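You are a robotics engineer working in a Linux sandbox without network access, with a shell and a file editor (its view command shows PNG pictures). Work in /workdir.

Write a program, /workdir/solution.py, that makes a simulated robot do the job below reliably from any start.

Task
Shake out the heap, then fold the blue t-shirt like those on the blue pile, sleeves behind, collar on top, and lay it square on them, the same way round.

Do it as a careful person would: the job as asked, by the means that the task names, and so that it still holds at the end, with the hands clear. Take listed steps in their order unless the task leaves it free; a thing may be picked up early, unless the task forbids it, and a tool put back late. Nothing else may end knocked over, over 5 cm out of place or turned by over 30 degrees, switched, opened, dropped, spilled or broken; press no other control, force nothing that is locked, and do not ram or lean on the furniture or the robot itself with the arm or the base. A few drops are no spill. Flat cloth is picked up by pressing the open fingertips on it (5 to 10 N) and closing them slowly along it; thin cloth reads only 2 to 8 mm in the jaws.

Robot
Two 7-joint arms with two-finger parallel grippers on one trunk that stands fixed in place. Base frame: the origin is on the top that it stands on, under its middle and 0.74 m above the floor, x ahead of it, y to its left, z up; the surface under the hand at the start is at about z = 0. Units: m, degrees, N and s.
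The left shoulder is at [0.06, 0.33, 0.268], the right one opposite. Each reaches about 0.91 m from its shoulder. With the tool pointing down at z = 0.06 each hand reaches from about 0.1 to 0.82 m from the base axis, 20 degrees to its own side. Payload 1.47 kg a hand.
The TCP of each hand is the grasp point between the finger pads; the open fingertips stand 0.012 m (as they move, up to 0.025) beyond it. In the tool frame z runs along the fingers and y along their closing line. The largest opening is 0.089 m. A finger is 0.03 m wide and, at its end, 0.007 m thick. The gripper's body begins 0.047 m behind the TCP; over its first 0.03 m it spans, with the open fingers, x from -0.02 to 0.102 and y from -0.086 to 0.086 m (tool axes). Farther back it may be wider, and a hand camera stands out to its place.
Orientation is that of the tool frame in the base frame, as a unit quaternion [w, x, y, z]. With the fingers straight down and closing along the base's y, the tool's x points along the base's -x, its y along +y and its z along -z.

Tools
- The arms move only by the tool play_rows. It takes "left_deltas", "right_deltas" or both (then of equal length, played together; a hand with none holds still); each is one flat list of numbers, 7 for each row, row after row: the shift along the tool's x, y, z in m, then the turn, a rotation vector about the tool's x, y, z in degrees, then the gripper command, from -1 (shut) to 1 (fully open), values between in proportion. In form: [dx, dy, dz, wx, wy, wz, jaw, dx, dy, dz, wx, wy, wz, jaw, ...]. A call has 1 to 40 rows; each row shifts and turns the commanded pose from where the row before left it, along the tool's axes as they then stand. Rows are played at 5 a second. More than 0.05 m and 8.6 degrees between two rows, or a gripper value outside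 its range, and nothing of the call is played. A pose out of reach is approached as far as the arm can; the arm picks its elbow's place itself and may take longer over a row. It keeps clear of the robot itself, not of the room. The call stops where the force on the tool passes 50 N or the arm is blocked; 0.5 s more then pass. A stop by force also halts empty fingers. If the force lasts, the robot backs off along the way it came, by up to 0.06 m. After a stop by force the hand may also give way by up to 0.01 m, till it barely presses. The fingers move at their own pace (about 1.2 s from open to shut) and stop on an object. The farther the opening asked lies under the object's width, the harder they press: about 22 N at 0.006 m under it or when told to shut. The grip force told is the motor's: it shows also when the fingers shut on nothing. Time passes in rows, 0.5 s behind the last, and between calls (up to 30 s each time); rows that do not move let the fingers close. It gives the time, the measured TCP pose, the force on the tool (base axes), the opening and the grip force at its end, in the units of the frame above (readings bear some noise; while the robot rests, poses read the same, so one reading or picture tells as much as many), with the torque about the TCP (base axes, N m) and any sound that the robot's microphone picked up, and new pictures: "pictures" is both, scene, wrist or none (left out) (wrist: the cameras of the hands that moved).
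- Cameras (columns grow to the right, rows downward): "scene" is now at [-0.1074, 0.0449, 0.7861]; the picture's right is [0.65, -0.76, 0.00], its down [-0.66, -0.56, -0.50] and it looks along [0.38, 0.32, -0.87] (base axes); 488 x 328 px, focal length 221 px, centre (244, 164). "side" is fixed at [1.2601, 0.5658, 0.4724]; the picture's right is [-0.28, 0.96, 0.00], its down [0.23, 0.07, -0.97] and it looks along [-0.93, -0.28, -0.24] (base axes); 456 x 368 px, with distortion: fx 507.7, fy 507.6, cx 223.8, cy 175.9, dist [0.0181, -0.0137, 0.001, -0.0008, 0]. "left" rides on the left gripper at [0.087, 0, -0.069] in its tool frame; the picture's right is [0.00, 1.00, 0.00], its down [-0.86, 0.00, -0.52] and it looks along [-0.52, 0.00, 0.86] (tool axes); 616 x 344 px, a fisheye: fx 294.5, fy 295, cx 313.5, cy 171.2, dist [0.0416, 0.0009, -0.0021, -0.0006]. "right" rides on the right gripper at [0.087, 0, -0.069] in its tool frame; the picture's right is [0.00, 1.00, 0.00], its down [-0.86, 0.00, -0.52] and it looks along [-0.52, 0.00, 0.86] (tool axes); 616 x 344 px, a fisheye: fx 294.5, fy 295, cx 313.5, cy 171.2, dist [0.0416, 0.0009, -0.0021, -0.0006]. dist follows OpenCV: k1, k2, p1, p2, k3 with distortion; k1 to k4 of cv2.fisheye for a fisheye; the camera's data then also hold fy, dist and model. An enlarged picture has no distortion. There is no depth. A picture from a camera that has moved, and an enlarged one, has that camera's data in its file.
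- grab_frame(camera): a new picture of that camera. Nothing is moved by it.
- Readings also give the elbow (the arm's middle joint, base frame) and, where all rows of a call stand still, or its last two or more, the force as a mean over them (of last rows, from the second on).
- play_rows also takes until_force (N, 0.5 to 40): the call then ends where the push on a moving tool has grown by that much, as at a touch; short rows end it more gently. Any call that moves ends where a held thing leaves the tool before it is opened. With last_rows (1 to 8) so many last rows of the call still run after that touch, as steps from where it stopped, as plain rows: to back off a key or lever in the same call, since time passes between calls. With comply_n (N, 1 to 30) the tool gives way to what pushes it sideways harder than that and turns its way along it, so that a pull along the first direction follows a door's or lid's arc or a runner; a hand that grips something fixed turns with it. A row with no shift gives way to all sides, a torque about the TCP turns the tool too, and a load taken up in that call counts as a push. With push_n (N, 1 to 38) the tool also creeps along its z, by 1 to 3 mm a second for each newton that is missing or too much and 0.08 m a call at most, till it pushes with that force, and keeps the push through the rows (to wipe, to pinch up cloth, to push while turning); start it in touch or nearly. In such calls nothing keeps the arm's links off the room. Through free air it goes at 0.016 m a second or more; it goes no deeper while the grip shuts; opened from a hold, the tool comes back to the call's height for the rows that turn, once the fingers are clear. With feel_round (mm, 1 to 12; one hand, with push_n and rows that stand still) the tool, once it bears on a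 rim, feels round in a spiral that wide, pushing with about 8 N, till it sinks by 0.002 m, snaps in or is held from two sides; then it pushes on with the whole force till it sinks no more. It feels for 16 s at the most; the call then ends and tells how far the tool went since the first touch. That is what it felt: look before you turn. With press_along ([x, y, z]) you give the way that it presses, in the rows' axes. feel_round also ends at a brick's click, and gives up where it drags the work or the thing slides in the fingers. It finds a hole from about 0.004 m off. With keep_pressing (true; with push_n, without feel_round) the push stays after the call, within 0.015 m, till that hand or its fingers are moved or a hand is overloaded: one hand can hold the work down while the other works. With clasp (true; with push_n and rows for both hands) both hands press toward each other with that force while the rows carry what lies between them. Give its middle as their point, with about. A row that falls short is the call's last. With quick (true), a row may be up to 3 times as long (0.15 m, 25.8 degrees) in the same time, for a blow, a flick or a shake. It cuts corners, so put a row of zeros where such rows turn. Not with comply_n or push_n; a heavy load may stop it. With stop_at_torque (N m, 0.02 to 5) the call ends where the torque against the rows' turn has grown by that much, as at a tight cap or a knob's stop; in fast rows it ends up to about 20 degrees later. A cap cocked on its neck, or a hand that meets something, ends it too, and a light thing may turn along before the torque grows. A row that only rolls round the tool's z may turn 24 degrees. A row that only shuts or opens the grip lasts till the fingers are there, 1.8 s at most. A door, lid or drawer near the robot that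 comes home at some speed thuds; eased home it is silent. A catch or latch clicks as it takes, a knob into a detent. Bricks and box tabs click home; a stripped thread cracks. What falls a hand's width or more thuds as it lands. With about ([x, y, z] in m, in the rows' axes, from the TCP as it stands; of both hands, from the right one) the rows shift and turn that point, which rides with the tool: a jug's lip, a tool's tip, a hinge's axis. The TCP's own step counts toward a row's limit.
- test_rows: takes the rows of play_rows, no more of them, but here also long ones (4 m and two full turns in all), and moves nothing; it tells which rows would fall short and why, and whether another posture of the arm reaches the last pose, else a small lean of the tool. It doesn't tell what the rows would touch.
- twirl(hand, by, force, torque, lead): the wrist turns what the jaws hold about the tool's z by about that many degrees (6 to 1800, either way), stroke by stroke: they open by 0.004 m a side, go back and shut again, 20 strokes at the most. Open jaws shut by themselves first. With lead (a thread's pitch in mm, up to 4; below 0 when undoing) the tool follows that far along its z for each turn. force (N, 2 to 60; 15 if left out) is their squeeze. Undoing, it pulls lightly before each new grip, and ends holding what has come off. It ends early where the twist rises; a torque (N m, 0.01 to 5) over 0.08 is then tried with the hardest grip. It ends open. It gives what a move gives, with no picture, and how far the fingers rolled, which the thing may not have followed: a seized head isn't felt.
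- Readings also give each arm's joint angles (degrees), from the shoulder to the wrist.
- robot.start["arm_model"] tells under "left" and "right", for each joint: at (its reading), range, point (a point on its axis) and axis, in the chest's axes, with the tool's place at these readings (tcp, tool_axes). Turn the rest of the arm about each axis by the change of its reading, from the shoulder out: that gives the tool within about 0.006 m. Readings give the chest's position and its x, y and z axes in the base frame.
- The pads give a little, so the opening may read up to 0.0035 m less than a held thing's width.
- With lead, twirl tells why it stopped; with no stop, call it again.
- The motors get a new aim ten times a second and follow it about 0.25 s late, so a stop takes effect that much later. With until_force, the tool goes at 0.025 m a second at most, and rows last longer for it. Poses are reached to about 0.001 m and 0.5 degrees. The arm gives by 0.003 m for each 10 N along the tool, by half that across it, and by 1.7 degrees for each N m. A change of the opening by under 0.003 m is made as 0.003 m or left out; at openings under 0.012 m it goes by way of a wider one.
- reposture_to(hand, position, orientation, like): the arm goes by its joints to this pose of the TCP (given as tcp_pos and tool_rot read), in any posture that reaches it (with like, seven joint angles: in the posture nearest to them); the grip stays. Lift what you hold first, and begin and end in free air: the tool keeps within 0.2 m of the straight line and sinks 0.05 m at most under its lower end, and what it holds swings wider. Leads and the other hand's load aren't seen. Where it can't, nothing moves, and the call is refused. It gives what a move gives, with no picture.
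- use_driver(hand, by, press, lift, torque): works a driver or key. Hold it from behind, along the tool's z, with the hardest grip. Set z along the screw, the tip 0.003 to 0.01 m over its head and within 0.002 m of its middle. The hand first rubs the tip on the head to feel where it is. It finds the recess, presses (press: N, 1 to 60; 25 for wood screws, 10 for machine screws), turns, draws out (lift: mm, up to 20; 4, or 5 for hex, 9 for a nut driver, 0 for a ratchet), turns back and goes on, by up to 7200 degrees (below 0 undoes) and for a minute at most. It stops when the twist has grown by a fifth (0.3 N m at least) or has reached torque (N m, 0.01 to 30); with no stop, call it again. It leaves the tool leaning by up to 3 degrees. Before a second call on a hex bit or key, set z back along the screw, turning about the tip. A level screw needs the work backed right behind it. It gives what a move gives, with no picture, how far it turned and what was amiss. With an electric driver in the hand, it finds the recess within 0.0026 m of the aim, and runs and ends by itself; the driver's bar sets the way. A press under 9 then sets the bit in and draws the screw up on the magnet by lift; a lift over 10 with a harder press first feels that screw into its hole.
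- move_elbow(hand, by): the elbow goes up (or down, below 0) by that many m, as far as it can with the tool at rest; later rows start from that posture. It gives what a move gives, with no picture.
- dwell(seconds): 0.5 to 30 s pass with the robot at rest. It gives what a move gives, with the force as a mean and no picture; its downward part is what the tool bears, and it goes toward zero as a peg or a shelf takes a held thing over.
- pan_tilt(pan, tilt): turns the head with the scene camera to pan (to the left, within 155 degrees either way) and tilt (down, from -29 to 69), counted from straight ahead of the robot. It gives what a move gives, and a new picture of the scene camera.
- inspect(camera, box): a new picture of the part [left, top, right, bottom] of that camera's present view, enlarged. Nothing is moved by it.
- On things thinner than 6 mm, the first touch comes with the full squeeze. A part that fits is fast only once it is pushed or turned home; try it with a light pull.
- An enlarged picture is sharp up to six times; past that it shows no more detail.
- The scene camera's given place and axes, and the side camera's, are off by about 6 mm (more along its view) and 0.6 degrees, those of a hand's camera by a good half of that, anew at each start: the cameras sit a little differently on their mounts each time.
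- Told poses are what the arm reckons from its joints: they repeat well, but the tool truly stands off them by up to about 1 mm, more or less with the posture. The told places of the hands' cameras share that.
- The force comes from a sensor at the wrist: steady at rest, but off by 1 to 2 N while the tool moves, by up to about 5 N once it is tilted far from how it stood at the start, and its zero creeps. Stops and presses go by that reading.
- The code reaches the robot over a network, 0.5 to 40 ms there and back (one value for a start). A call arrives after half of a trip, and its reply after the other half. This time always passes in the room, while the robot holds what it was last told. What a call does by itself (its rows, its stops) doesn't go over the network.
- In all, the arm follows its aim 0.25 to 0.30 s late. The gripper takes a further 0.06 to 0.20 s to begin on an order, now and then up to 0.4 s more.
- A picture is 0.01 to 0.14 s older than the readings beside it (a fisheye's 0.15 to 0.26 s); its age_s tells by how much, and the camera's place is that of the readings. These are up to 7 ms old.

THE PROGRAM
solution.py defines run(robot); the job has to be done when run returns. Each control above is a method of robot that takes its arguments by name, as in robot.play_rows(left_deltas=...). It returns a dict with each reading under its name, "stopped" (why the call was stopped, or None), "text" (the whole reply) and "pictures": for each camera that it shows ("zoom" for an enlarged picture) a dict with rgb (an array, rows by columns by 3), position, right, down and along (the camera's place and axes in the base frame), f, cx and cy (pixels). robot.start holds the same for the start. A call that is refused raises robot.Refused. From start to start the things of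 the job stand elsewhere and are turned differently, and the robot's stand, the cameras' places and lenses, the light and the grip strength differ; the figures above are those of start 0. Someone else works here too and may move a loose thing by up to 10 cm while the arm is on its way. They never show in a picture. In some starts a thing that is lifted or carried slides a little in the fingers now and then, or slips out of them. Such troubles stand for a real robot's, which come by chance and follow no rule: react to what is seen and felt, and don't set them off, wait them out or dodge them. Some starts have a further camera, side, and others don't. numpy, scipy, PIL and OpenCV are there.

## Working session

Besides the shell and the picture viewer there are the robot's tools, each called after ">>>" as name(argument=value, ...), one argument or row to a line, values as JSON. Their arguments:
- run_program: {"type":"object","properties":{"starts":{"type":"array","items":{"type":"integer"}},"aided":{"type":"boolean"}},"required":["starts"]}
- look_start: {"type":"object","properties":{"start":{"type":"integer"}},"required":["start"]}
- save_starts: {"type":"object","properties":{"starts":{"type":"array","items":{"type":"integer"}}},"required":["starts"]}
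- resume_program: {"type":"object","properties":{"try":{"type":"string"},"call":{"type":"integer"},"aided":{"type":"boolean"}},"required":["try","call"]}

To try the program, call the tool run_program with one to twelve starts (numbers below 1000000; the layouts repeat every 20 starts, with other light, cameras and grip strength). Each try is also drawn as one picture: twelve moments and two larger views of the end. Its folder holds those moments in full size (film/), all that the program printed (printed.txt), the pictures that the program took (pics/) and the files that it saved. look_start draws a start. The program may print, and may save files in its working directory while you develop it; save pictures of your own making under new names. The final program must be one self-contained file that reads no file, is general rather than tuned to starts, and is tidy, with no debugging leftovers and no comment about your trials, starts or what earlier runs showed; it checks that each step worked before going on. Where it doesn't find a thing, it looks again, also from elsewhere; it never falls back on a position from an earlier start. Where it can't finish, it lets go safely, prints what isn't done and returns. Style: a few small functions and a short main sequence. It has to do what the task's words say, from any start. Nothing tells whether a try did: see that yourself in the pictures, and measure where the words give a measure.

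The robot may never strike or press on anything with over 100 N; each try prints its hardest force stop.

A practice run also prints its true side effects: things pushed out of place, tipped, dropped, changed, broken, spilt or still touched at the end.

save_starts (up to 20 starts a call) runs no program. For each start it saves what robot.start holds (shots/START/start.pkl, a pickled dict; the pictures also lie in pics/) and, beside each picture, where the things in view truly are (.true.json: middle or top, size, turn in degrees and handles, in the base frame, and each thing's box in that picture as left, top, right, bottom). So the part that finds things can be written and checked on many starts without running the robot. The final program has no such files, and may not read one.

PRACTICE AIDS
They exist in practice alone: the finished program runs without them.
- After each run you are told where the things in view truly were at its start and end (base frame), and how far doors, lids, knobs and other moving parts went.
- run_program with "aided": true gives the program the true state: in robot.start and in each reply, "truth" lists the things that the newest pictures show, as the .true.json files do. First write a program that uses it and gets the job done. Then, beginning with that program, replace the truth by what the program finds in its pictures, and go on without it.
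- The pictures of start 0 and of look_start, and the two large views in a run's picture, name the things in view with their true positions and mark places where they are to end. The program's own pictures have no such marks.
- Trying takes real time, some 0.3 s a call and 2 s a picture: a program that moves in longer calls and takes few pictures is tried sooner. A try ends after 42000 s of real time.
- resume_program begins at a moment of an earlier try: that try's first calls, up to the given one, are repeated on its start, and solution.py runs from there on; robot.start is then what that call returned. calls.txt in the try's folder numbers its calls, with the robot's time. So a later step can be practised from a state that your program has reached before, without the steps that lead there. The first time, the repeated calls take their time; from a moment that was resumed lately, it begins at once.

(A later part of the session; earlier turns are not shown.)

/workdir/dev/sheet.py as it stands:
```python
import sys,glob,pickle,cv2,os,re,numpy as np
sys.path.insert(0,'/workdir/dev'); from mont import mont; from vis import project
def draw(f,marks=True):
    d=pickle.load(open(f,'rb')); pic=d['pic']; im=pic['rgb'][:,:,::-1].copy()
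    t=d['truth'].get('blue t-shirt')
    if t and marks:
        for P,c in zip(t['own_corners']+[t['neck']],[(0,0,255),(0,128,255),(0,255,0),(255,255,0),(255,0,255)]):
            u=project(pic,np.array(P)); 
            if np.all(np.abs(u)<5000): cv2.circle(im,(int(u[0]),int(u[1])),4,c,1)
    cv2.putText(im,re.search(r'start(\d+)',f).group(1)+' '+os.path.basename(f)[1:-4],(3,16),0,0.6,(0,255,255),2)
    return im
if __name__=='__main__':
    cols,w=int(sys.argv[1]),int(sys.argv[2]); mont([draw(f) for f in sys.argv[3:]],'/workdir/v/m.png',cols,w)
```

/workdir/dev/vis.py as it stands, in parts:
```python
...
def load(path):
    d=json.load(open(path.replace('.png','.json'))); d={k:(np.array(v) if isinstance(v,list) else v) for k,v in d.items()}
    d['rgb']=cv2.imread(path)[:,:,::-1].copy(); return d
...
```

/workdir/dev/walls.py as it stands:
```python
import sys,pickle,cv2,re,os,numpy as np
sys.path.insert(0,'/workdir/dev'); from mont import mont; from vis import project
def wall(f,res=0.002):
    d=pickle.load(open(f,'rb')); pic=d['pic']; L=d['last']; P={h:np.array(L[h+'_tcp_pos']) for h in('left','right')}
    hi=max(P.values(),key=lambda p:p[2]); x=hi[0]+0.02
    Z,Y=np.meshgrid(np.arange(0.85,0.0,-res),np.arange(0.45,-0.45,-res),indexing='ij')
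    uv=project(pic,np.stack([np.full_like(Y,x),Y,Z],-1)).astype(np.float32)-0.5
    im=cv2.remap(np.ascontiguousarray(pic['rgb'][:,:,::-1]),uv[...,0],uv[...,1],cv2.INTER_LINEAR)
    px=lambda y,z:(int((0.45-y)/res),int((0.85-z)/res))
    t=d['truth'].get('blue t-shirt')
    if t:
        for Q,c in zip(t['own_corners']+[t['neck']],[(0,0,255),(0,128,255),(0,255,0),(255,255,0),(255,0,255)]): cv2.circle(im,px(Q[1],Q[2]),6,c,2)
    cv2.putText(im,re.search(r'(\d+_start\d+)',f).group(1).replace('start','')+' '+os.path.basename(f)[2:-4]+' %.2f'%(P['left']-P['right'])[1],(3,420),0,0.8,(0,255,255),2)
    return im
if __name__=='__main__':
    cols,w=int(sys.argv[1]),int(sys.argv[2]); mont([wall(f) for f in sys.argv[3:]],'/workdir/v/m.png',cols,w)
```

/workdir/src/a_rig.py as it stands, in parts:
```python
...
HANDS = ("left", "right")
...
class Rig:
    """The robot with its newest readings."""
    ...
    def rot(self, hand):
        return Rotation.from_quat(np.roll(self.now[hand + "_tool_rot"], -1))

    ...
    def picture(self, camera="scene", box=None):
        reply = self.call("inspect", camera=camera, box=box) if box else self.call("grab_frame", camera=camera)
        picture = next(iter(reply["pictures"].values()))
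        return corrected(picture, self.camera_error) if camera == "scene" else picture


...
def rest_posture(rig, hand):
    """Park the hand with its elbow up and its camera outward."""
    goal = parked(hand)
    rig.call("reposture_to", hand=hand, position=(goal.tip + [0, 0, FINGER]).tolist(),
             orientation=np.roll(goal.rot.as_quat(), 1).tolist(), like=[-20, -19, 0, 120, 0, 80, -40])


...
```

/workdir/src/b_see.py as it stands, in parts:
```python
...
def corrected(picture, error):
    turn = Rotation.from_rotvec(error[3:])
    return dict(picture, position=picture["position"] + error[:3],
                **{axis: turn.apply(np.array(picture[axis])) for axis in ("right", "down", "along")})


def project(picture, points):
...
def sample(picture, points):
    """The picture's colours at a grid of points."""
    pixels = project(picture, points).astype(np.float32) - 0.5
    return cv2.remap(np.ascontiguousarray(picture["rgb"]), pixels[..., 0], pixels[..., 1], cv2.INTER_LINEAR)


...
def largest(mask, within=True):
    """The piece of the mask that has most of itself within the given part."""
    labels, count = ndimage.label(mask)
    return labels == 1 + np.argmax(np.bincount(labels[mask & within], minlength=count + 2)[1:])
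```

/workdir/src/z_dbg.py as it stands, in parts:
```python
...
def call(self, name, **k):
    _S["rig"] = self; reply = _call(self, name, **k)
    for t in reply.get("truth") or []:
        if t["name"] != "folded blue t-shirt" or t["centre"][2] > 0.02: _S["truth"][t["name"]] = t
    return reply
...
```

View /workdir/v/m.png

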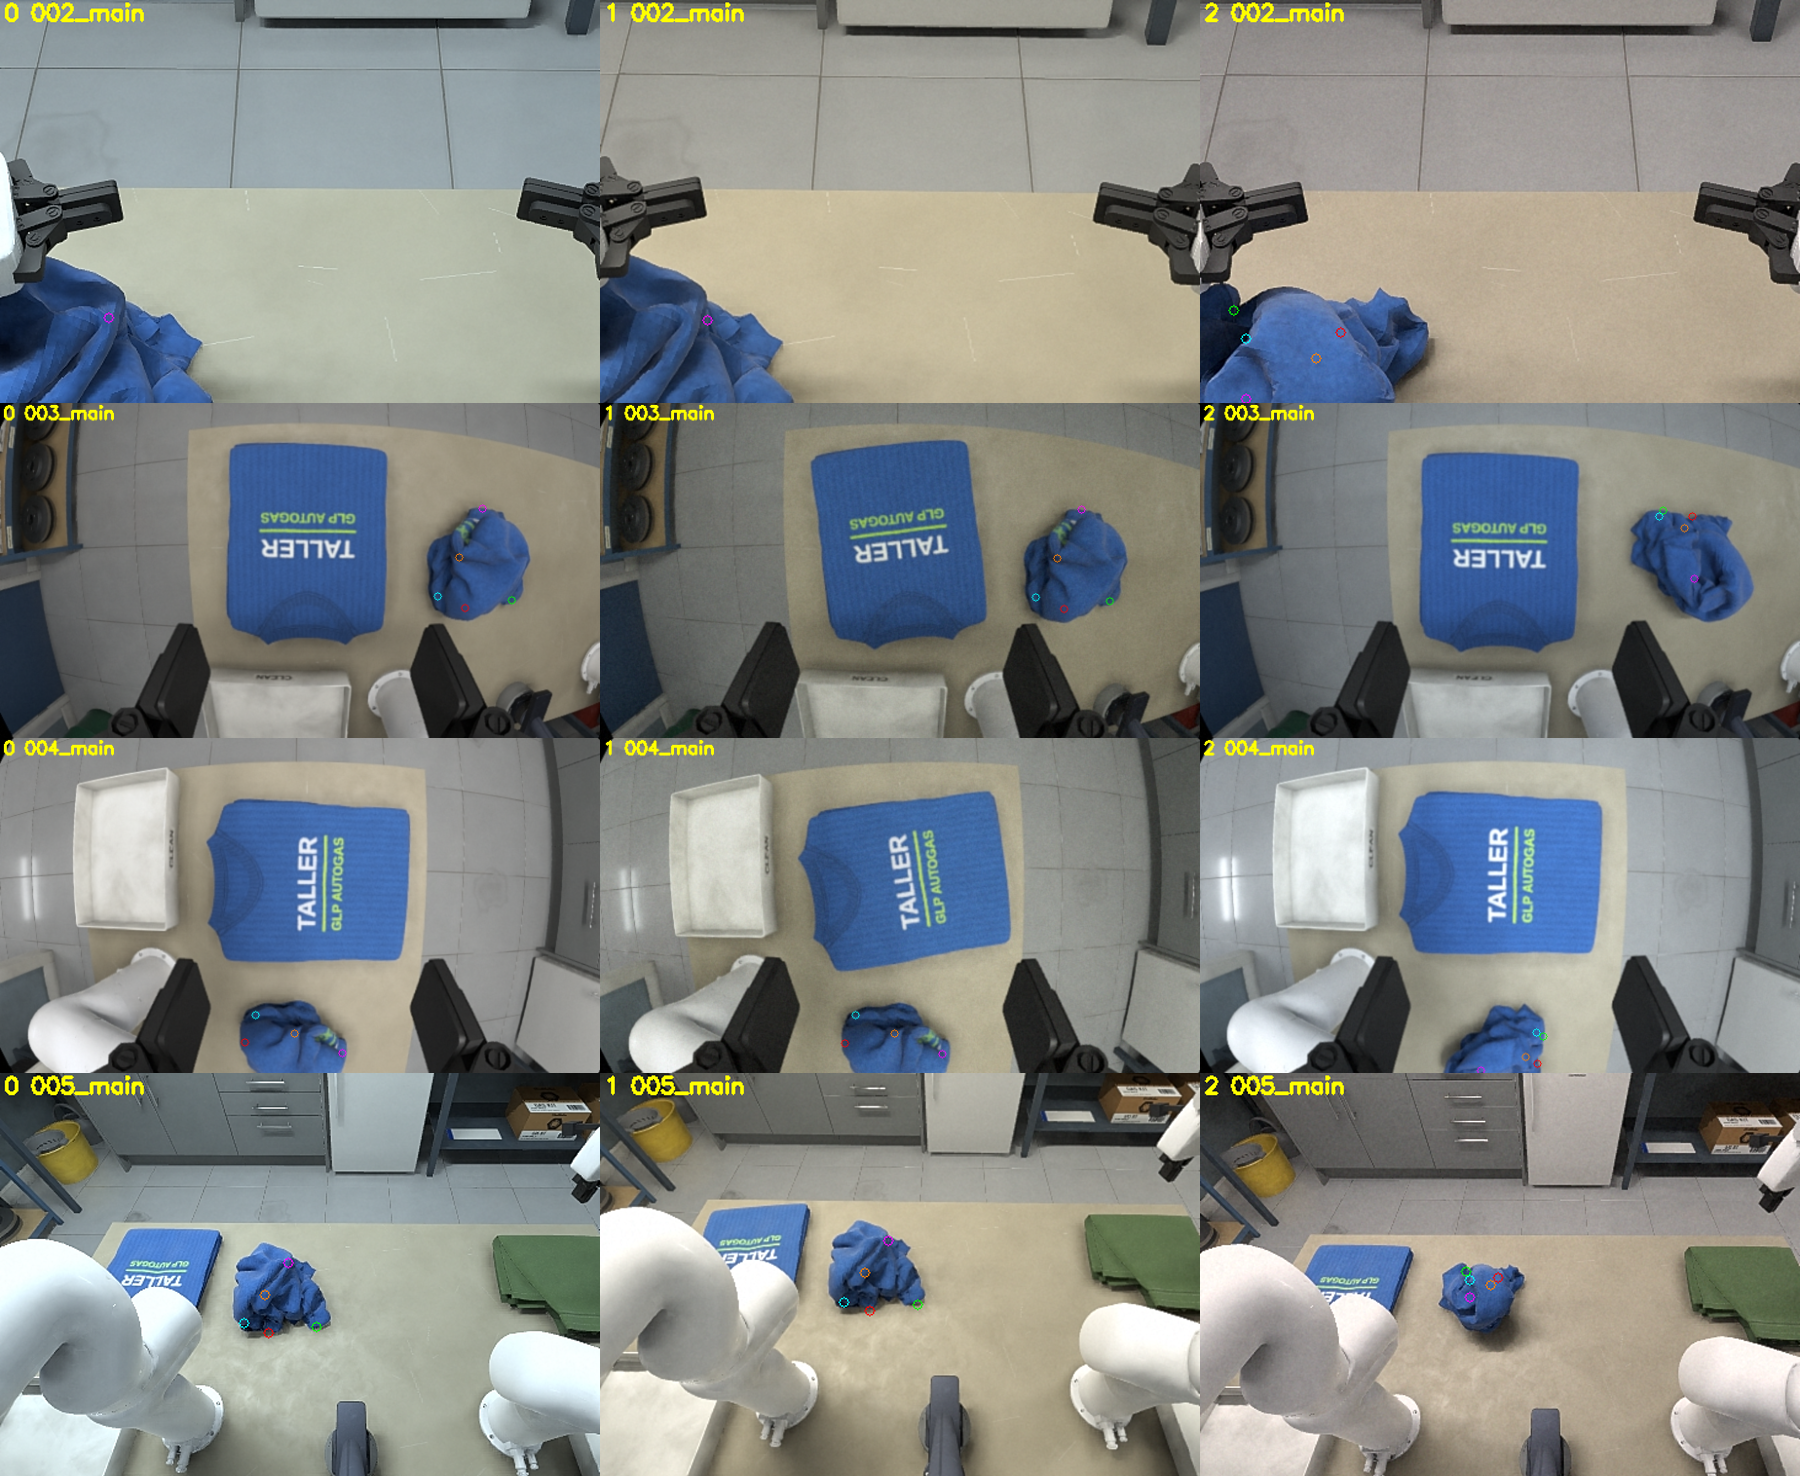

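```bash
cd /workdir; cat > dev/t13.py <<'EOF'
import sys,pickle,glob,numpy as np
G={}; exec(open('/workdir/src/a_rig.py').read()+open('/workdir/src/b_see.py').read(),G); globals().update(G)
class R:
    def __init__(s,last): s.start=last
def blue(rgb):
    c=cv2.GaussianBlur(rgb,(0,0),0.8).astype(np.float32)
    return (c[...,2]-c[...,0])/(c[...,2]+c[...,0]+12)>0.24
def seen_tip(rig,picture,hand):
    tip, along = rig.tip(hand), rig.rot(hand).apply([0,0,1])
    across=np.cross(along,tip-picture["position"]); across/=np.linalg.norm(across)
    ahead,aside=np.mgrid[-0.04:0.045:0.0005,-0.05:0.05:0.0005]
    colours=sample(picture,tip+ahead[...,None]*along+aside[...,None]*across)
    grey=colours.mean(-1)
    finger=largest(ndimage.binary_opening((grey<0.65*np.percentile(grey,75))&~blue(colours),iterations=3))
    end=np.percentile(ahead[finger],99.7); last=finger&(ahead>end-0.008)
    return tip+end*along+aside[last].mean()*across, end, aside[last].mean(), np.ptp(aside[last])
for d in sorted(glob.glob('/workdir/runs/018_*')):
    S=pickle.load(open(d+'/s002_main.pkl','rb')); rig=Rig(R(S['last'])); pic=S['pic']
    out=[seen_tip(rig,pic,h) for h in HANDS]; tips=[rig.tip(h) for h in HANDS]
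    px=project(pic,[o[0] for o in out])
    f=lambda e:np.r_[((project(corrected(pic,e),tips)-px)/pic['f']/0.001).ravel(),e/[.006,.006,.006,.0105,.0105,.0105]]
    e=least_squares(f,np.zeros(6),x_scale=0.01).x
    def edge(p,ys):
        X,Y=np.meshgrid(np.arange(0.55,0.66,0.001),ys,indexing='ij'); c=sample(p,np.stack([X,Y,0*X],-1)).astype(float)
        g=cv2.GaussianBlur(c[...,0]-c[...,2],(1,7),0); return X[1:,0][np.argmin(np.diff(g,axis=0),0)].round(3)
    P5=pickle.load(open(d+'/s005_main.pkl','rb'))['pic']; ys=[-0.3,0,0.25]
    S4=pickle.load(open(d+'/s004_main.pkl','rb')); t=S4['truth']['folded blue t-shirt']; res=[]
    for k in (3,4):
        p=pickle.load(open(d+f'/s00{k}_main.pkl','rb'))['pic']
        X,Y=np.mgrid[0.05:0.7:0.002,0.25:0.8:0.002]; m=ndimage.binary_fill_holes(largest(blue(sample(p,np.stack([X,Y,0*X+0.033],-1)))))
        c,s,a=cv2.minAreaRect(np.c_[X[m],Y[m]].astype(np.float32))
        if abs(a)>45: s=s[::-1]; a-=90*np.sign(a)
        res+=[np.round(np.subtract(c,t['centre'][:2])*1000),np.round(s,3),round(a-t['yaw']+90,1)]
    print(d[-7:],[np.round(np.array(o[1:])*1000).astype(int).tolist() for o in out],edge(P5,ys),edge(corrected(P5,e),ys),*res)
print(t)
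EOF
python dev/t13.py
```

```text
_start0 [[11, -1, 30], [-12, -2, 30]] [0.599 0.604 0.604] [0.599 0.603 0.602] [ 3. -1.] [0.352 0.28 ] 1.0 [9. 3.] [0.352 0.28 ] 1.0
_start1 [[2, 3, 29], [4, 1, 29]] [0.593 0.6   0.605] [0.598 0.598 0.6  ] [-0.  1.] [0.353 0.283] -0.7 [ 2. -0.] [0.353 0.284] 2.0
start12 [[-7, 5, 30], [4, -3, 30]] [0.608 0.605 0.603] [0.607 0.599 0.601] [-1.  1.] [0.352 0.279] -1.1 [0. 2.] [0.351 0.28 ] 0.8
start16 [[-8, -1, 30], [6, 2, 29]] [0.6   0.597 0.593] [0.6   0.596 0.598] [2. 1.] [0.351 0.282] -0.6 [1. 0.] [0.349 0.282] -0.2
start19 [[4, -6, 29], [-4, 4, 29]] [0.591 0.591 0.596] [0.598 0.599 0.599] [9. 1.] [0.358 0.287] -1.3 [1. 4.] [0.356 0.288] -0.6
_start2 [[1, 0, 29], [4, 1, 29]] [0.597 0.602 0.599] [0.6   0.601 0.598] [ 6. -0.] [0.354 0.282] 1.0 [8. 4.] [0.354 0.282] 1.0
start21 [[-10, 2, 30], [10, 3, 30]] [0.599 0.593 0.594] [0.598 0.596 0.594] [ 2. -5.] [0.35 0.28] -0.7 [7. 1.] [0.35  0.281] 0.4
_start3 [[14, 4, 30], [-14, -9, 30]] [0.609 0.609 0.607] [0.599 0.599 0.599] [ 1. -1.] [0.348 0.276] 0.0 [ 2. -5.] [0.349 0.279] 0.7
start30 [[-1, -6, 30], [-1, 5, 29]] [0.59  0.589 0.589] [0.599 0.598 0.599] [2. 2.] [0.356 0.282] -1.6 [3. 5.] [0.357 0.284] -0.8
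_start5 [[-3, -2, 30], [0, 2, 30]] [0.595 0.596 0.59 ] [0.597 0.597 0.595] [-1.  1.] [0.352 0.284] 0.0 [ 2. -1.] [0.353 0.285] 0.8
_start7 [[-7, -6, 30], [-2, 6, 30]] [0.59  0.59  0.584] [0.6   0.599 0.597] [ 1. -2.] [0.352 0.282] -0.4 [ 4. -3.] [0.35  0.281] -0.2
_start8 [[1, -1, 30], [-3, -2, 30]] [0.599 0.598 0.593] [0.593 0.598 0.594] [ 2. -0.] [0.344 0.276] -1.0 [4. 1.] [0.347 0.278] 1.0
{'name': 'folded blue t-shirt', 'centre': [0.382, 0.528, 0.029], 'size': [0.286, 0.372, 0.02], 'yaw': 91.0, 'tilt': 0, 'foot_top_z': [0.02, 0.039]}
```

```bash
cd /workdir; ls runs/014_start0/*.pkl runs/017_start0/*.pkl runs/007_start2/*.pkl | xargs -n1 basename | tr '\n' ' '; python dev/sheet.py 4 480 runs/014_start0/s0*.pkl; grep -v "^    " runs/014_start0/log.txt | cut -c1-200 | head -70
```

```text
s001_heap.pkl s002_hang.pkl s003_tip.pkl s004_hang.pkl s005_tip.pkl s006_spread.pkl s007_hang.pkl s008_tip.pkl s009_spread.pkl s010_hang.pkl s011_tip.pkl s012_spread.pkl s013_flap.pkl s014_released.pkl s015_spread.pkl s001_first.pkl s002_pull.pkl s003_pull.pkl s004_pull.pkl s005_bodylaid.pkl s006_body.pkl s007_doubled.pkl s008_flat.pkl s009_over.pkl s010_one.pkl s011_over.pkl s012_packet.pkl s013_hanging.pkl s014_hanging.pkl s015_placed.pkl s016_end.pkl s017_above.pkl s001_first.pkl s002_packet.pkl s003_nipped.pkl s004_nipped.pkl s005_hanging.pkl s006_hanging.pkl s007_half.pkl s008_placed.pkl s009_end.pkl s010_end.pkl s011_above.pkl    snap 1 first own [[0.434, 0.299, 0.283], [0.449, -0.178, 0.251], [0.413, -0.285, 0.704], [0.429, 0.271, 0.728]] neck [0.408, -0.019, 0.578] open 0.12 top 0.747
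   snap 2 pull own [[0.617, 0.306, -0.071], [0.62, -0.153, -0.11], [0.253, -0.303, 0.201], [0.284, 0.271, 0.183]] neck [0.277, -0.017, 0.047] open 0.53 top 0.225
far 0.606
   snap 3 pull own [[0.616, 0.308, -0.061], [0.625, -0.157, -0.104], [0.254, -0.303, 0.232], [0.283, 0.269, 0.214]] neck [0.245, -0.018, 0.077] open 0.55 top 0.257
far 0.606
   snap 4 pull own [[0.622, 0.309, -0.031], [0.624, -0.157, -0.076], [0.254, -0.303, 0.26], [0.283, 0.269, 0.243]] neck [0.255, -0.018, 0.106] open 0.54 top 0.286
far 0.606
   snap 5 bodylaid own [[0.584, 0.315, 0.002], [0.623, -0.161, -0.027], [0.183, -0.245, 0.036], [0.217, 0.217, 0.021]] neck [0.22, -0.02, 0.002] open 0.62 top 0.062
   snap 6 body own [[0.584, 0.315, 0.002], [0.623, -0.161, -0.026], [0.184, -0.265, 0.021], [0.219, 0.227, 0.026]] neck [0.22, -0.02, 0.002] open 0.62 top 0.06
hem [0.588, 0.294] [0.602, -0.18] 0.474
[nipped] t=73.0 wall=299 
   snap 7 doubled own [[0.439, 0.253, 0.19], [0.468, -0.211, 0.15], [0.449, -0.283, 0.202], [0.425, 0.212, 0.184]] neck [0.417, -0.037, 0.092] open 0.11 top 0.463
[doubled] t=77.7 wall=410 
   snap 8 flat own [[0.497, 0.262, 0.019], [0.546, -0.224, 0.012], [0.489, -0.276, 0.017], [0.506, 0.235, 0.023]] neck [0.599, -0.035, 0.002] open 0.52 top 0.033
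collar [[0.614, 0.017], [0.612, -0.125]] near 0.238 centre -0.02
side right {'right': np.float64(0.26599999999999957), 'left': np.float64(0.44299999999999984)} {'left': np.float64(-0.29800000000000093), 'right': np.float64(-0.2560000000000009)} {'right': np.float64
   slow: rows 2 took 2.2
[nipped] t=93.8 wall=623 
   snap 9 over own [[0.494, 0.256, 0.023], [0.49, -0.178, 0.02], [0.48, -0.085, 0.034], [0.504, 0.23, 0.024]] neck [0.597, -0.043, 0.002] open 0.43 top 0.056
   snap 10 one own [[0.494, 0.256, 0.023], [0.491, -0.178, 0.019], [0.486, -0.078, 0.021], [0.504, 0.23, 0.024]] neck [0.597, -0.043, 0.002] open 0.43 top 0.049
side left {'left': np.float64(0.26399999999999957), 'right': np.float64(0.44299999999999984)} {'left': np.float64(0.20399999999999952), 'right': np.float64(0.22799999999999954)} {'left': np.float64(0.
   slow: rows 2 took 2.8
[nipped] t=108.4 wall=796 
   snap 11 over own [[0.486, 0.005, 0.036], [0.491, -0.166, 0.019], [0.485, -0.065, 0.021], [0.5, -0.005, 0.017]] neck [0.597, -0.037, 0.002] open 0.32 top 0.048
pile {'name': 'folded blue t-shirt', 'centre': [0.364, 0.53, 0.009], 'size': [0.286, 0.372, 0.02], 'yaw': 87.0, 'tilt': 0, 'foot_top_z': [-0.004, 0.022]}
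   snap 12 packet own [[0.483, -0.014, 0.039], [0.491, -0.166, 0.019], [0.485, -0.065, 0.021], [0.494, -0.007, 0.018]] neck [0.597, -0.037, 0.002] open 0.33 top 0.048
packet 0.232 {'left': np.float64(0.08099999999999943), 'right': np.float64(-0.14100000000000082)} 0.38
   short left 0.01 [0.244, 0.081, 0.025] head pan, tilt: [0.1, 49.9]
   slow: rows 2 took 3.1
[nipped] t=122.8 wall=979 
   short left 0.01 [0.414, 0.065, 0.464] head pan, tilt: [0.1, 49.9]
   snap 13 hanging own [[0.461, 0.001, 0.196], [0.416, -0.064, 0.154], [0.425, -0.05, 0.21], [0.449, 0.021, 0.18]] neck [0.418, -0.042, 0.084] open 0.09 top 0.462
   snap 14 hanging own [[0.444, 0.578, 0.224], [0.426, 0.527, 0.199], [0.451, 0.506, 0.25], [0.436, 0.595, 0.209]] neck [0.398, 0.531, 0.115] open 0.09 top 0.5
[hanging] t=129.5 wall=1135 
[placed] t=134.6 wall=1260 
   snap 15 placed own [[0.381, 0.585, 0.041], [0.314, 0.516, 0.04], [0.406, 0.473, 0.04], [0.344, 0.598, 0.045]] neck [0.215, 0.537, 0.041] open 0.29 top 0.096
   short left 0.032 [0.572, 0.63, 0.197] head pan, tilt: [0.1, 49.9]
   slow: rows 11 took 4.0
   snap 16 end own [[0.381, 0.585, 0.041], [0.313, 0.516, 0.04], [0.406, 0.473, 0.04], [0.344, 0.598, 0.044]] neck [0.215, 0.537, 0.041] open 0.3 top 0.097
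   snap 17 above own [[0.381, 0.585, 0.041], [0.313, 0.516, 0.04], [0.406, 0.473, 0.04], [0.344, 0.598, 0.044]] neck [0.215, 0.537, 0.041] open 0.3 top 0.097
[end] t=142.9 wall=1346 
```

View /workdir/v/m.png

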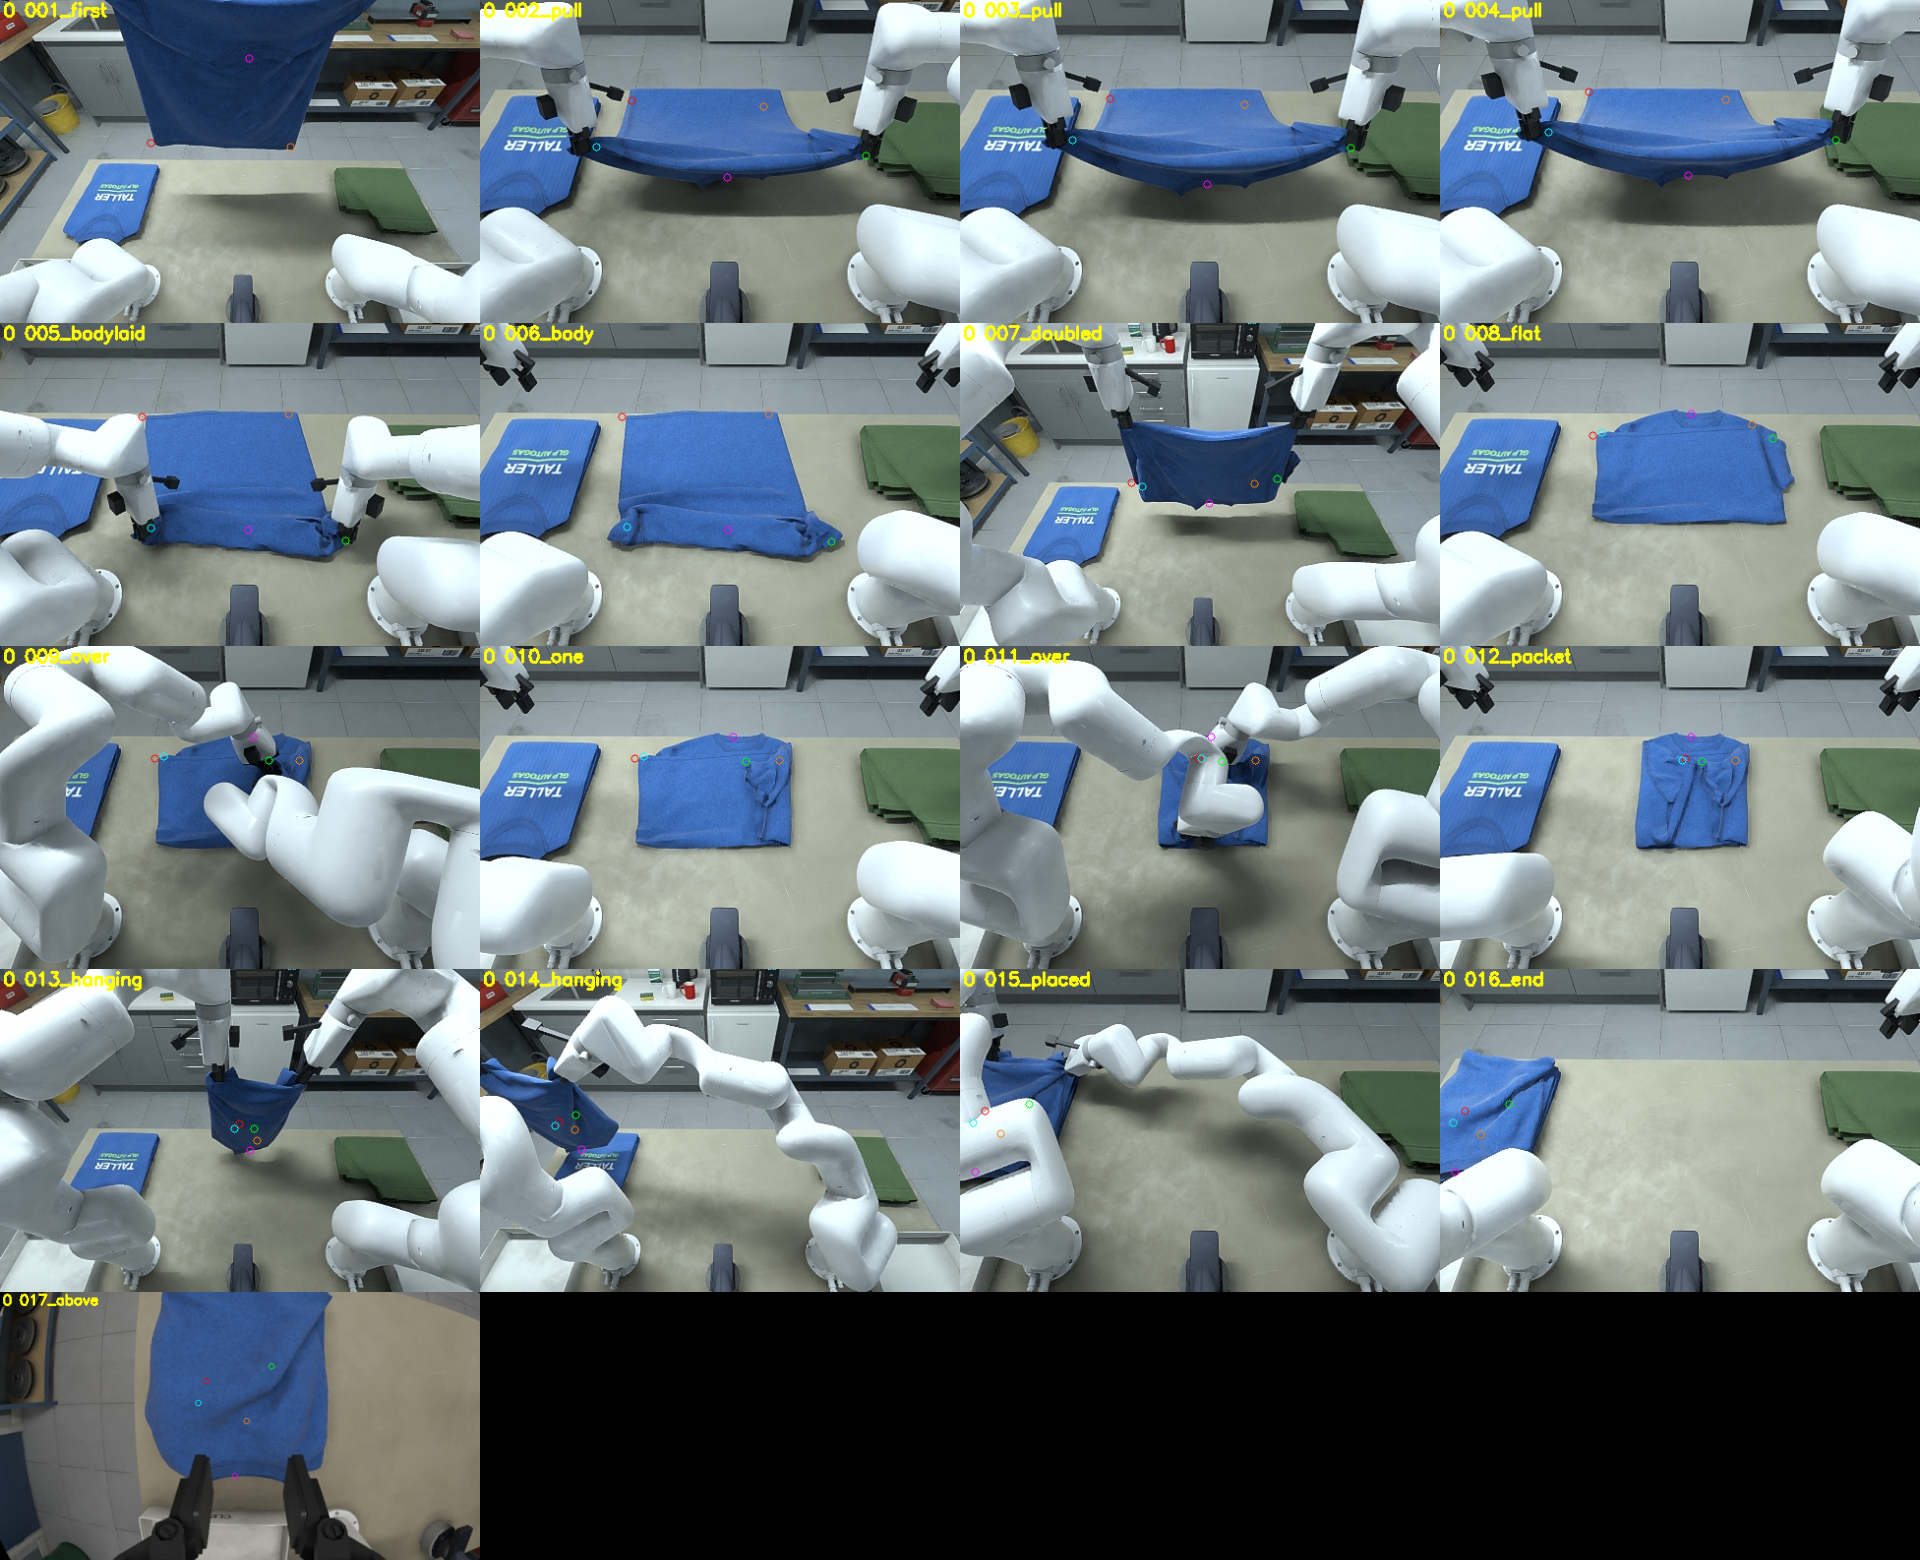

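```bash
cd /workdir; python dev/walls.py 8 240 runs/007_start*/*spread.pkl; for d in runs/007_start*; do echo -n "${d#runs/007_} "; grep -E "^(length|span|flap|start|ABORT)" $d/log.txt | sed 's/length/L/;s/span/S/;s/flap/F/' | tr '\n' ' ' | cut -c1-260; echo; done
```

```text
start0 start 0 T 0 L 0.72 S 0.764 F 0.408 0.144 S 0.648 F 0.448 -0.088 ABORT stopped in row 5 (right hand): the arm was blocked (upper arm on something outside); the commanded pose is now the measured one 

start1 start 1 T 1 L 0.704 S 0.739 F 0.42 0.108 S 0.633 F 0.424 0.12 ABORT stopped in row 4 (right hand): the arm was blocked (upper arm on something outside); the commanded pose is now the measured one 

start10 start 10 T 2 L 0.656 S 0.733 F 0.392 0.128 S 0.641 F 0.436 -0.144 ABORT stopped in row 5 (right hand): the arm was blocked (upper arm on something outside); the commanded pose is now the measured one 

start12 start 12 side 0 L 0.72 S 0.765 F 0.456 0.12 S 0.486 F 0.648 -0.08 

start2 start 2 T 1 L 0.284 L 0.704 S 0.689 F 0.44 0.124 L 0.724 S 0.707 F 0.448 0.132 L 0.78 S 0.772 F 0.416 0.12 S 0.642 F 0.436 -0.088 ABORT stopped in row 5 (right hand): the arm was blocked (upper arm on something outside); the commanded pose is now the measured 

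start20 start 20 side 0 L 0.768 S 0.787 F 0.424 0.136 S 0.47 F 0.652 -0.064 

start21 start 21 sh 0 L 0.688 S 0.743 F 0.432 0.128 S 0.516 F 0.552 -0.152 

start3 start 3 T 0 L 0.492 L 0.544 L 0.556 L 0.732 S 0.771 F 0.36 0.04 S 0.599 F 0.616 0.088 

start30 start 30 sh 0 L 0.732 S 0.783 F 0.436 0.128 S 0.555 F 0.556 -0.128 

start32 start 32 T 3 L 0.624 S 0.753 F 0.436 0.072 S 0.615 F 0.344 0.24 

start5 start 5 sh 0 L 0.58 L 0.772 S 0.779 F 0.412 -0.092 S 0.505 F 0.552 0.16 

start7 start 7 side 0 L 0.62 S 0.704 F 0.336 0.068 L 0.744 S 0.776 F 0.38 0.172 S 0.464 F 0.648 0.004 
```

View /workdir/v/m.png

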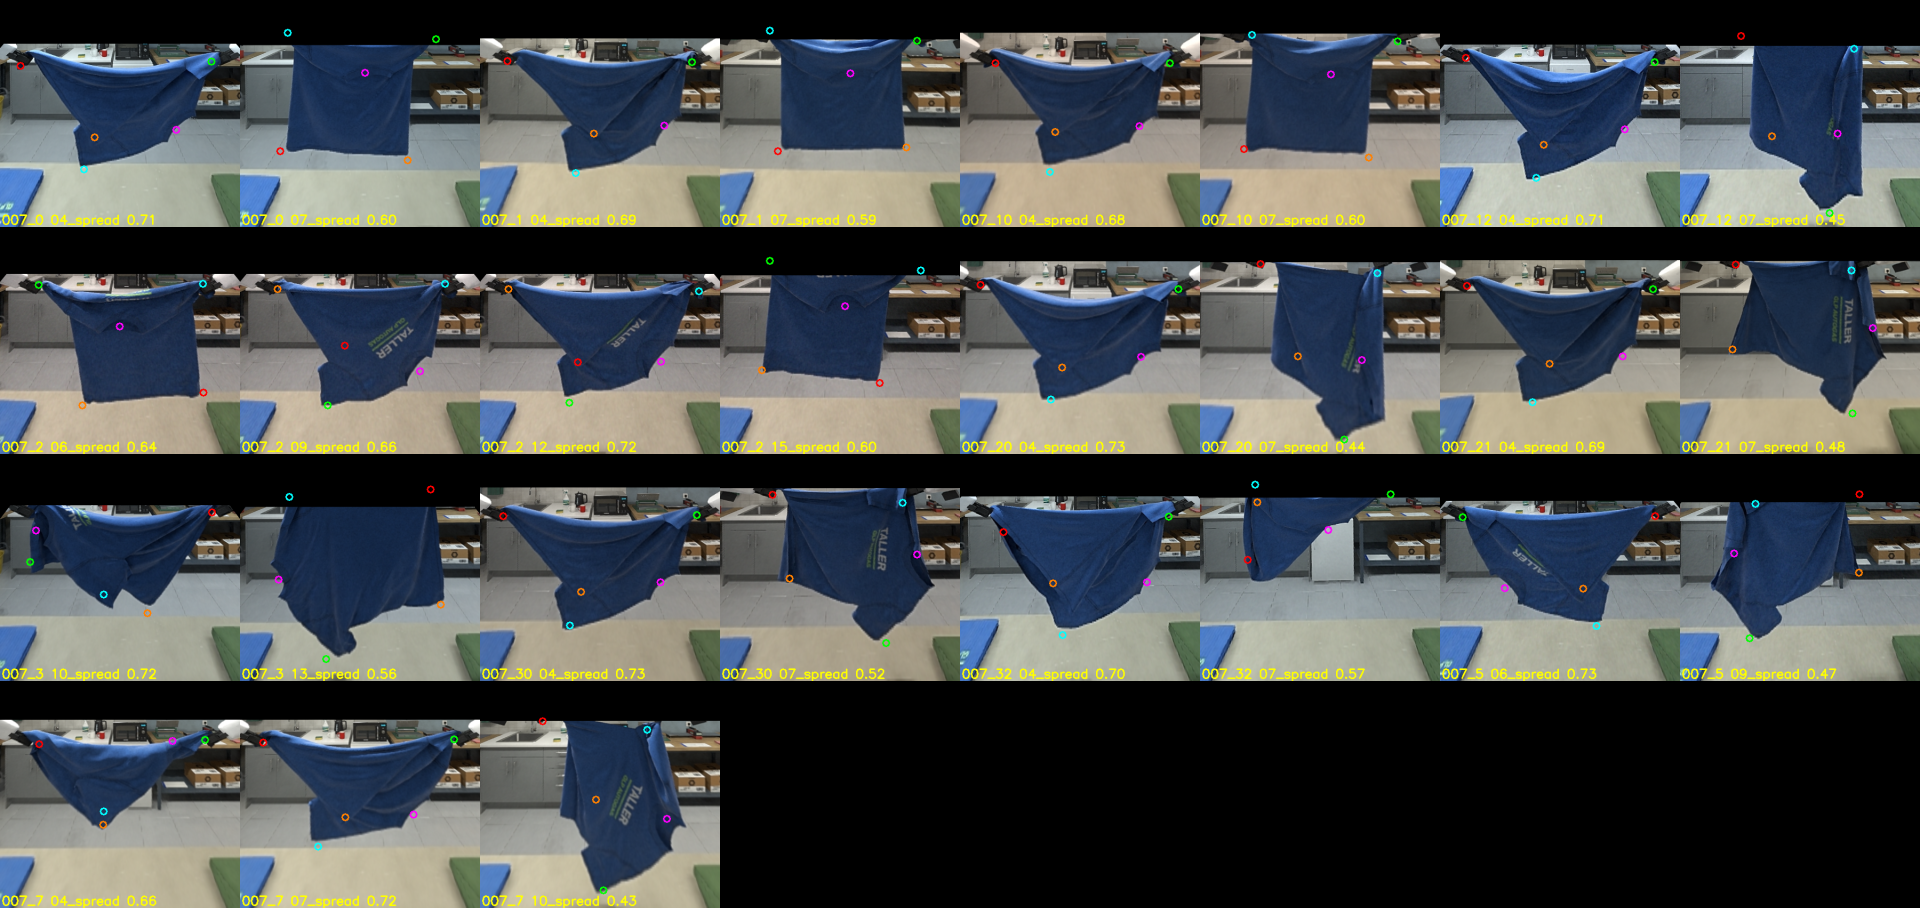

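```bash
cd /workdir; python dev/sheet.py 3 620 runs/017_start0/s00[3-9]*.pkl runs/017_start0/s01*.pkl; cat runs/017_start0/log.txt | cut -c1-190; python - <<'EOF'
import pickle
d=pickle.load(open('/workdir/runs/017_start0/s011_above.pkl','rb')); print(d['truth']['blue t-shirt'])
EOF
```

```text
   snap 1 first own [[0.483, -0.014, 0.039], [0.491, -0.166, 0.019], [0.485, -0.065, 0.021], [0.494, -0.007, 0.018]] neck [0.597, -0.037, 0.002] open 0.33 top 0.048
   snap 2 packet own [[0.483, -0.014, 0.039], [0.491, -0.166, 0.019], [0.485, -0.065, 0.021], [0.494, -0.007, 0.018]] neck [0.597, -0.037, 0.002] open 0.33 top 0.048
packet {'left': np.float64(0.22799999999999954), 'right': np.float64(0.23599999999999954)} {'left': np.float64(0.07899999999999943), 'right': np.float64(-0.13700000000000082)} 0.376
   slow: rows 11 took 4.6
   short left 0.006 [0.238, 0.078, 0.035] head pan, tilt: [0.1, 49.9]
   slow: rows 4 took 2.9
[nipped] t=124.7 wall=99 
    left p=[0.241, 0.0753, 0.0308] w=0.008 F=[1.0, -0.4, 9.0] q=[-11, -20, 84, 166, 28, 13, 129] 
    right p=[0.2498, -0.1336, 0.032] w=0.006 F=[-0.6, 2.1, 8.5] q=[14, -17, 44, 174, 2, 14, -43]
   snap 3 nipped own [[0.477, -0.013, 0.039], [0.483, -0.167, 0.019], [0.479, -0.066, 0.021], [0.488, -0.008, 0.018]] neck [0.592, -0.038, 0.002] open 0.32 top 0.047
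   snap 4 nipped own [[0.477, -0.013, 0.039], [0.483, -0.167, 0.019], [0.479, -0.066, 0.021], [0.488, -0.008, 0.018]] neck [0.592, -0.038, 0.002] open 0.32 top 0.047
half 0.105
   short left 0.006 [0.435, 0.071, 0.464] head pan, tilt: [0.1, 49.9]
   snap 5 hanging own [[0.473, -0.004, 0.199], [0.425, -0.072, 0.142], [0.452, -0.052, 0.203], [0.448, 0.018, 0.183]] neck [0.407, -0.034, 0.086] open 0.08 top 0.465
[hanging] t=127.5 wall=155 
    left p=[0.4378, 0.0714, 0.4588] w=0.006 F=[-0.1, 0.0, -0.8] q=[-11, 4, 48, 75, -3, 103, 125] 
    right p=[0.4333, -0.1421, 0.4596] w=0.0052 F=[0.3, 0.0, -1.2] q=[15, -10, 5, 90, 10, 97, -67]
[hanging] t=130.8 wall=216 
    left p=[0.4037, 0.6246, 0.4849] w=0.006 F=[0.4, 0.4, -0.8] q=[-37, 4, -3, 69, 0, 107, 48] 
    right p=[0.3958, 0.3961, 0.4759] w=0.0052 F=[0.9, 0.1, -2.2] q=[52, 39, 22, 49, -3, 40, -25]
   snap 6 hanging own [[0.465, 0.56, 0.229], [0.463, 0.477, 0.195], [0.461, 0.406, 0.244], [0.426, 0.57, 0.209]] neck [0.371, 0.516, 0.111] open 0.08 top 0.497
   snap 7 half own [[0.381, 0.567, 0.041], [0.306, 0.463, 0.04], [0.392, 0.428, 0.041], [0.331, 0.578, 0.04]] neck [0.173, 0.518, 0.031] open 0.15 top 0.302
[placed] t=137.8 wall=351 
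    left p=[0.5504, 0.6229, 0.0852] w=0.006 F=[0.0, 1.0, 0.8] q=[-25, 60, 0, 49, -14, 102, 66] 
    right p=[0.5302, 0.3932, 0.076] w=0.0052 F=[0.0, -0.5, -1.6] q=[34, 85, 52, 48, 3, 10, -71]
   snap 8 placed own [[0.381, 0.568, 0.04], [0.321, 0.463, 0.041], [0.4, 0.429, 0.04], [0.331, 0.578, 0.041]] neck [0.213, 0.507, 0.041] open 0.27 top 0.097
   short left 0.085 [0.573, 0.622, 0.198] head pan, tilt: [0.1, 49.9]
   short right 0.08 [0.526, 0.358, 0.175] head pan, tilt: [0.1, 49.9]
   slow: rows 11 took 4.1
   snap 9 end own [[0.381, 0.568, 0.041], [0.321, 0.463, 0.041], [0.4, 0.429, 0.04], [0.331, 0.578, 0.04]] neck [0.212, 0.507, 0.042] open 0.28 top 0.089
   snap 10 end own [[0.381, 0.568, 0.041], [0.321, 0.463, 0.041], [0.4, 0.429, 0.04], [0.331, 0.578, 0.04]] neck [0.212, 0.507, 0.042] open 0.28 top 0.089
   snap 11 above own [[0.381, 0.568, 0.041], [0.321, 0.463, 0.041], [0.4, 0.429, 0.04], [0.331, 0.578, 0.04]] neck [0.212, 0.507, 0.042] open 0.28 top 0.089
[end] t=146.0 wall=409 
    left p=[0.3602, 0.5193, 0.359] w=0.04 F=[0.0, 0.2, -0.7] q=[-31, -40, -7, 137, 11, 64, -41] 
    right p=[0.4236, -0.451, 0.3283] w=0.04 F=[0.1, -0.1, -0.2] q=[-31, -19, 11, 119, 4, 79, -37]
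{'name': 'blue t-shirt', 'centre': [0.407, 0.531, 0.055], 'corners': [[0.202, 0.446, 0.05], [0.551, 0.402, 0.056], [0.566, 0.656, 0.06], [0.229, 0.659, 0.047]], 'top_z': 0.089, 'own_corners': [[0.381, 0.568, 0.041], [0.321, 0.463, 0.041], [0.4, 0.429, 0.04], [0.331, 0.578, 0.04]], 'lies_open': 0.28, 'neck': [0.212, 0.507, 0.042]}
```

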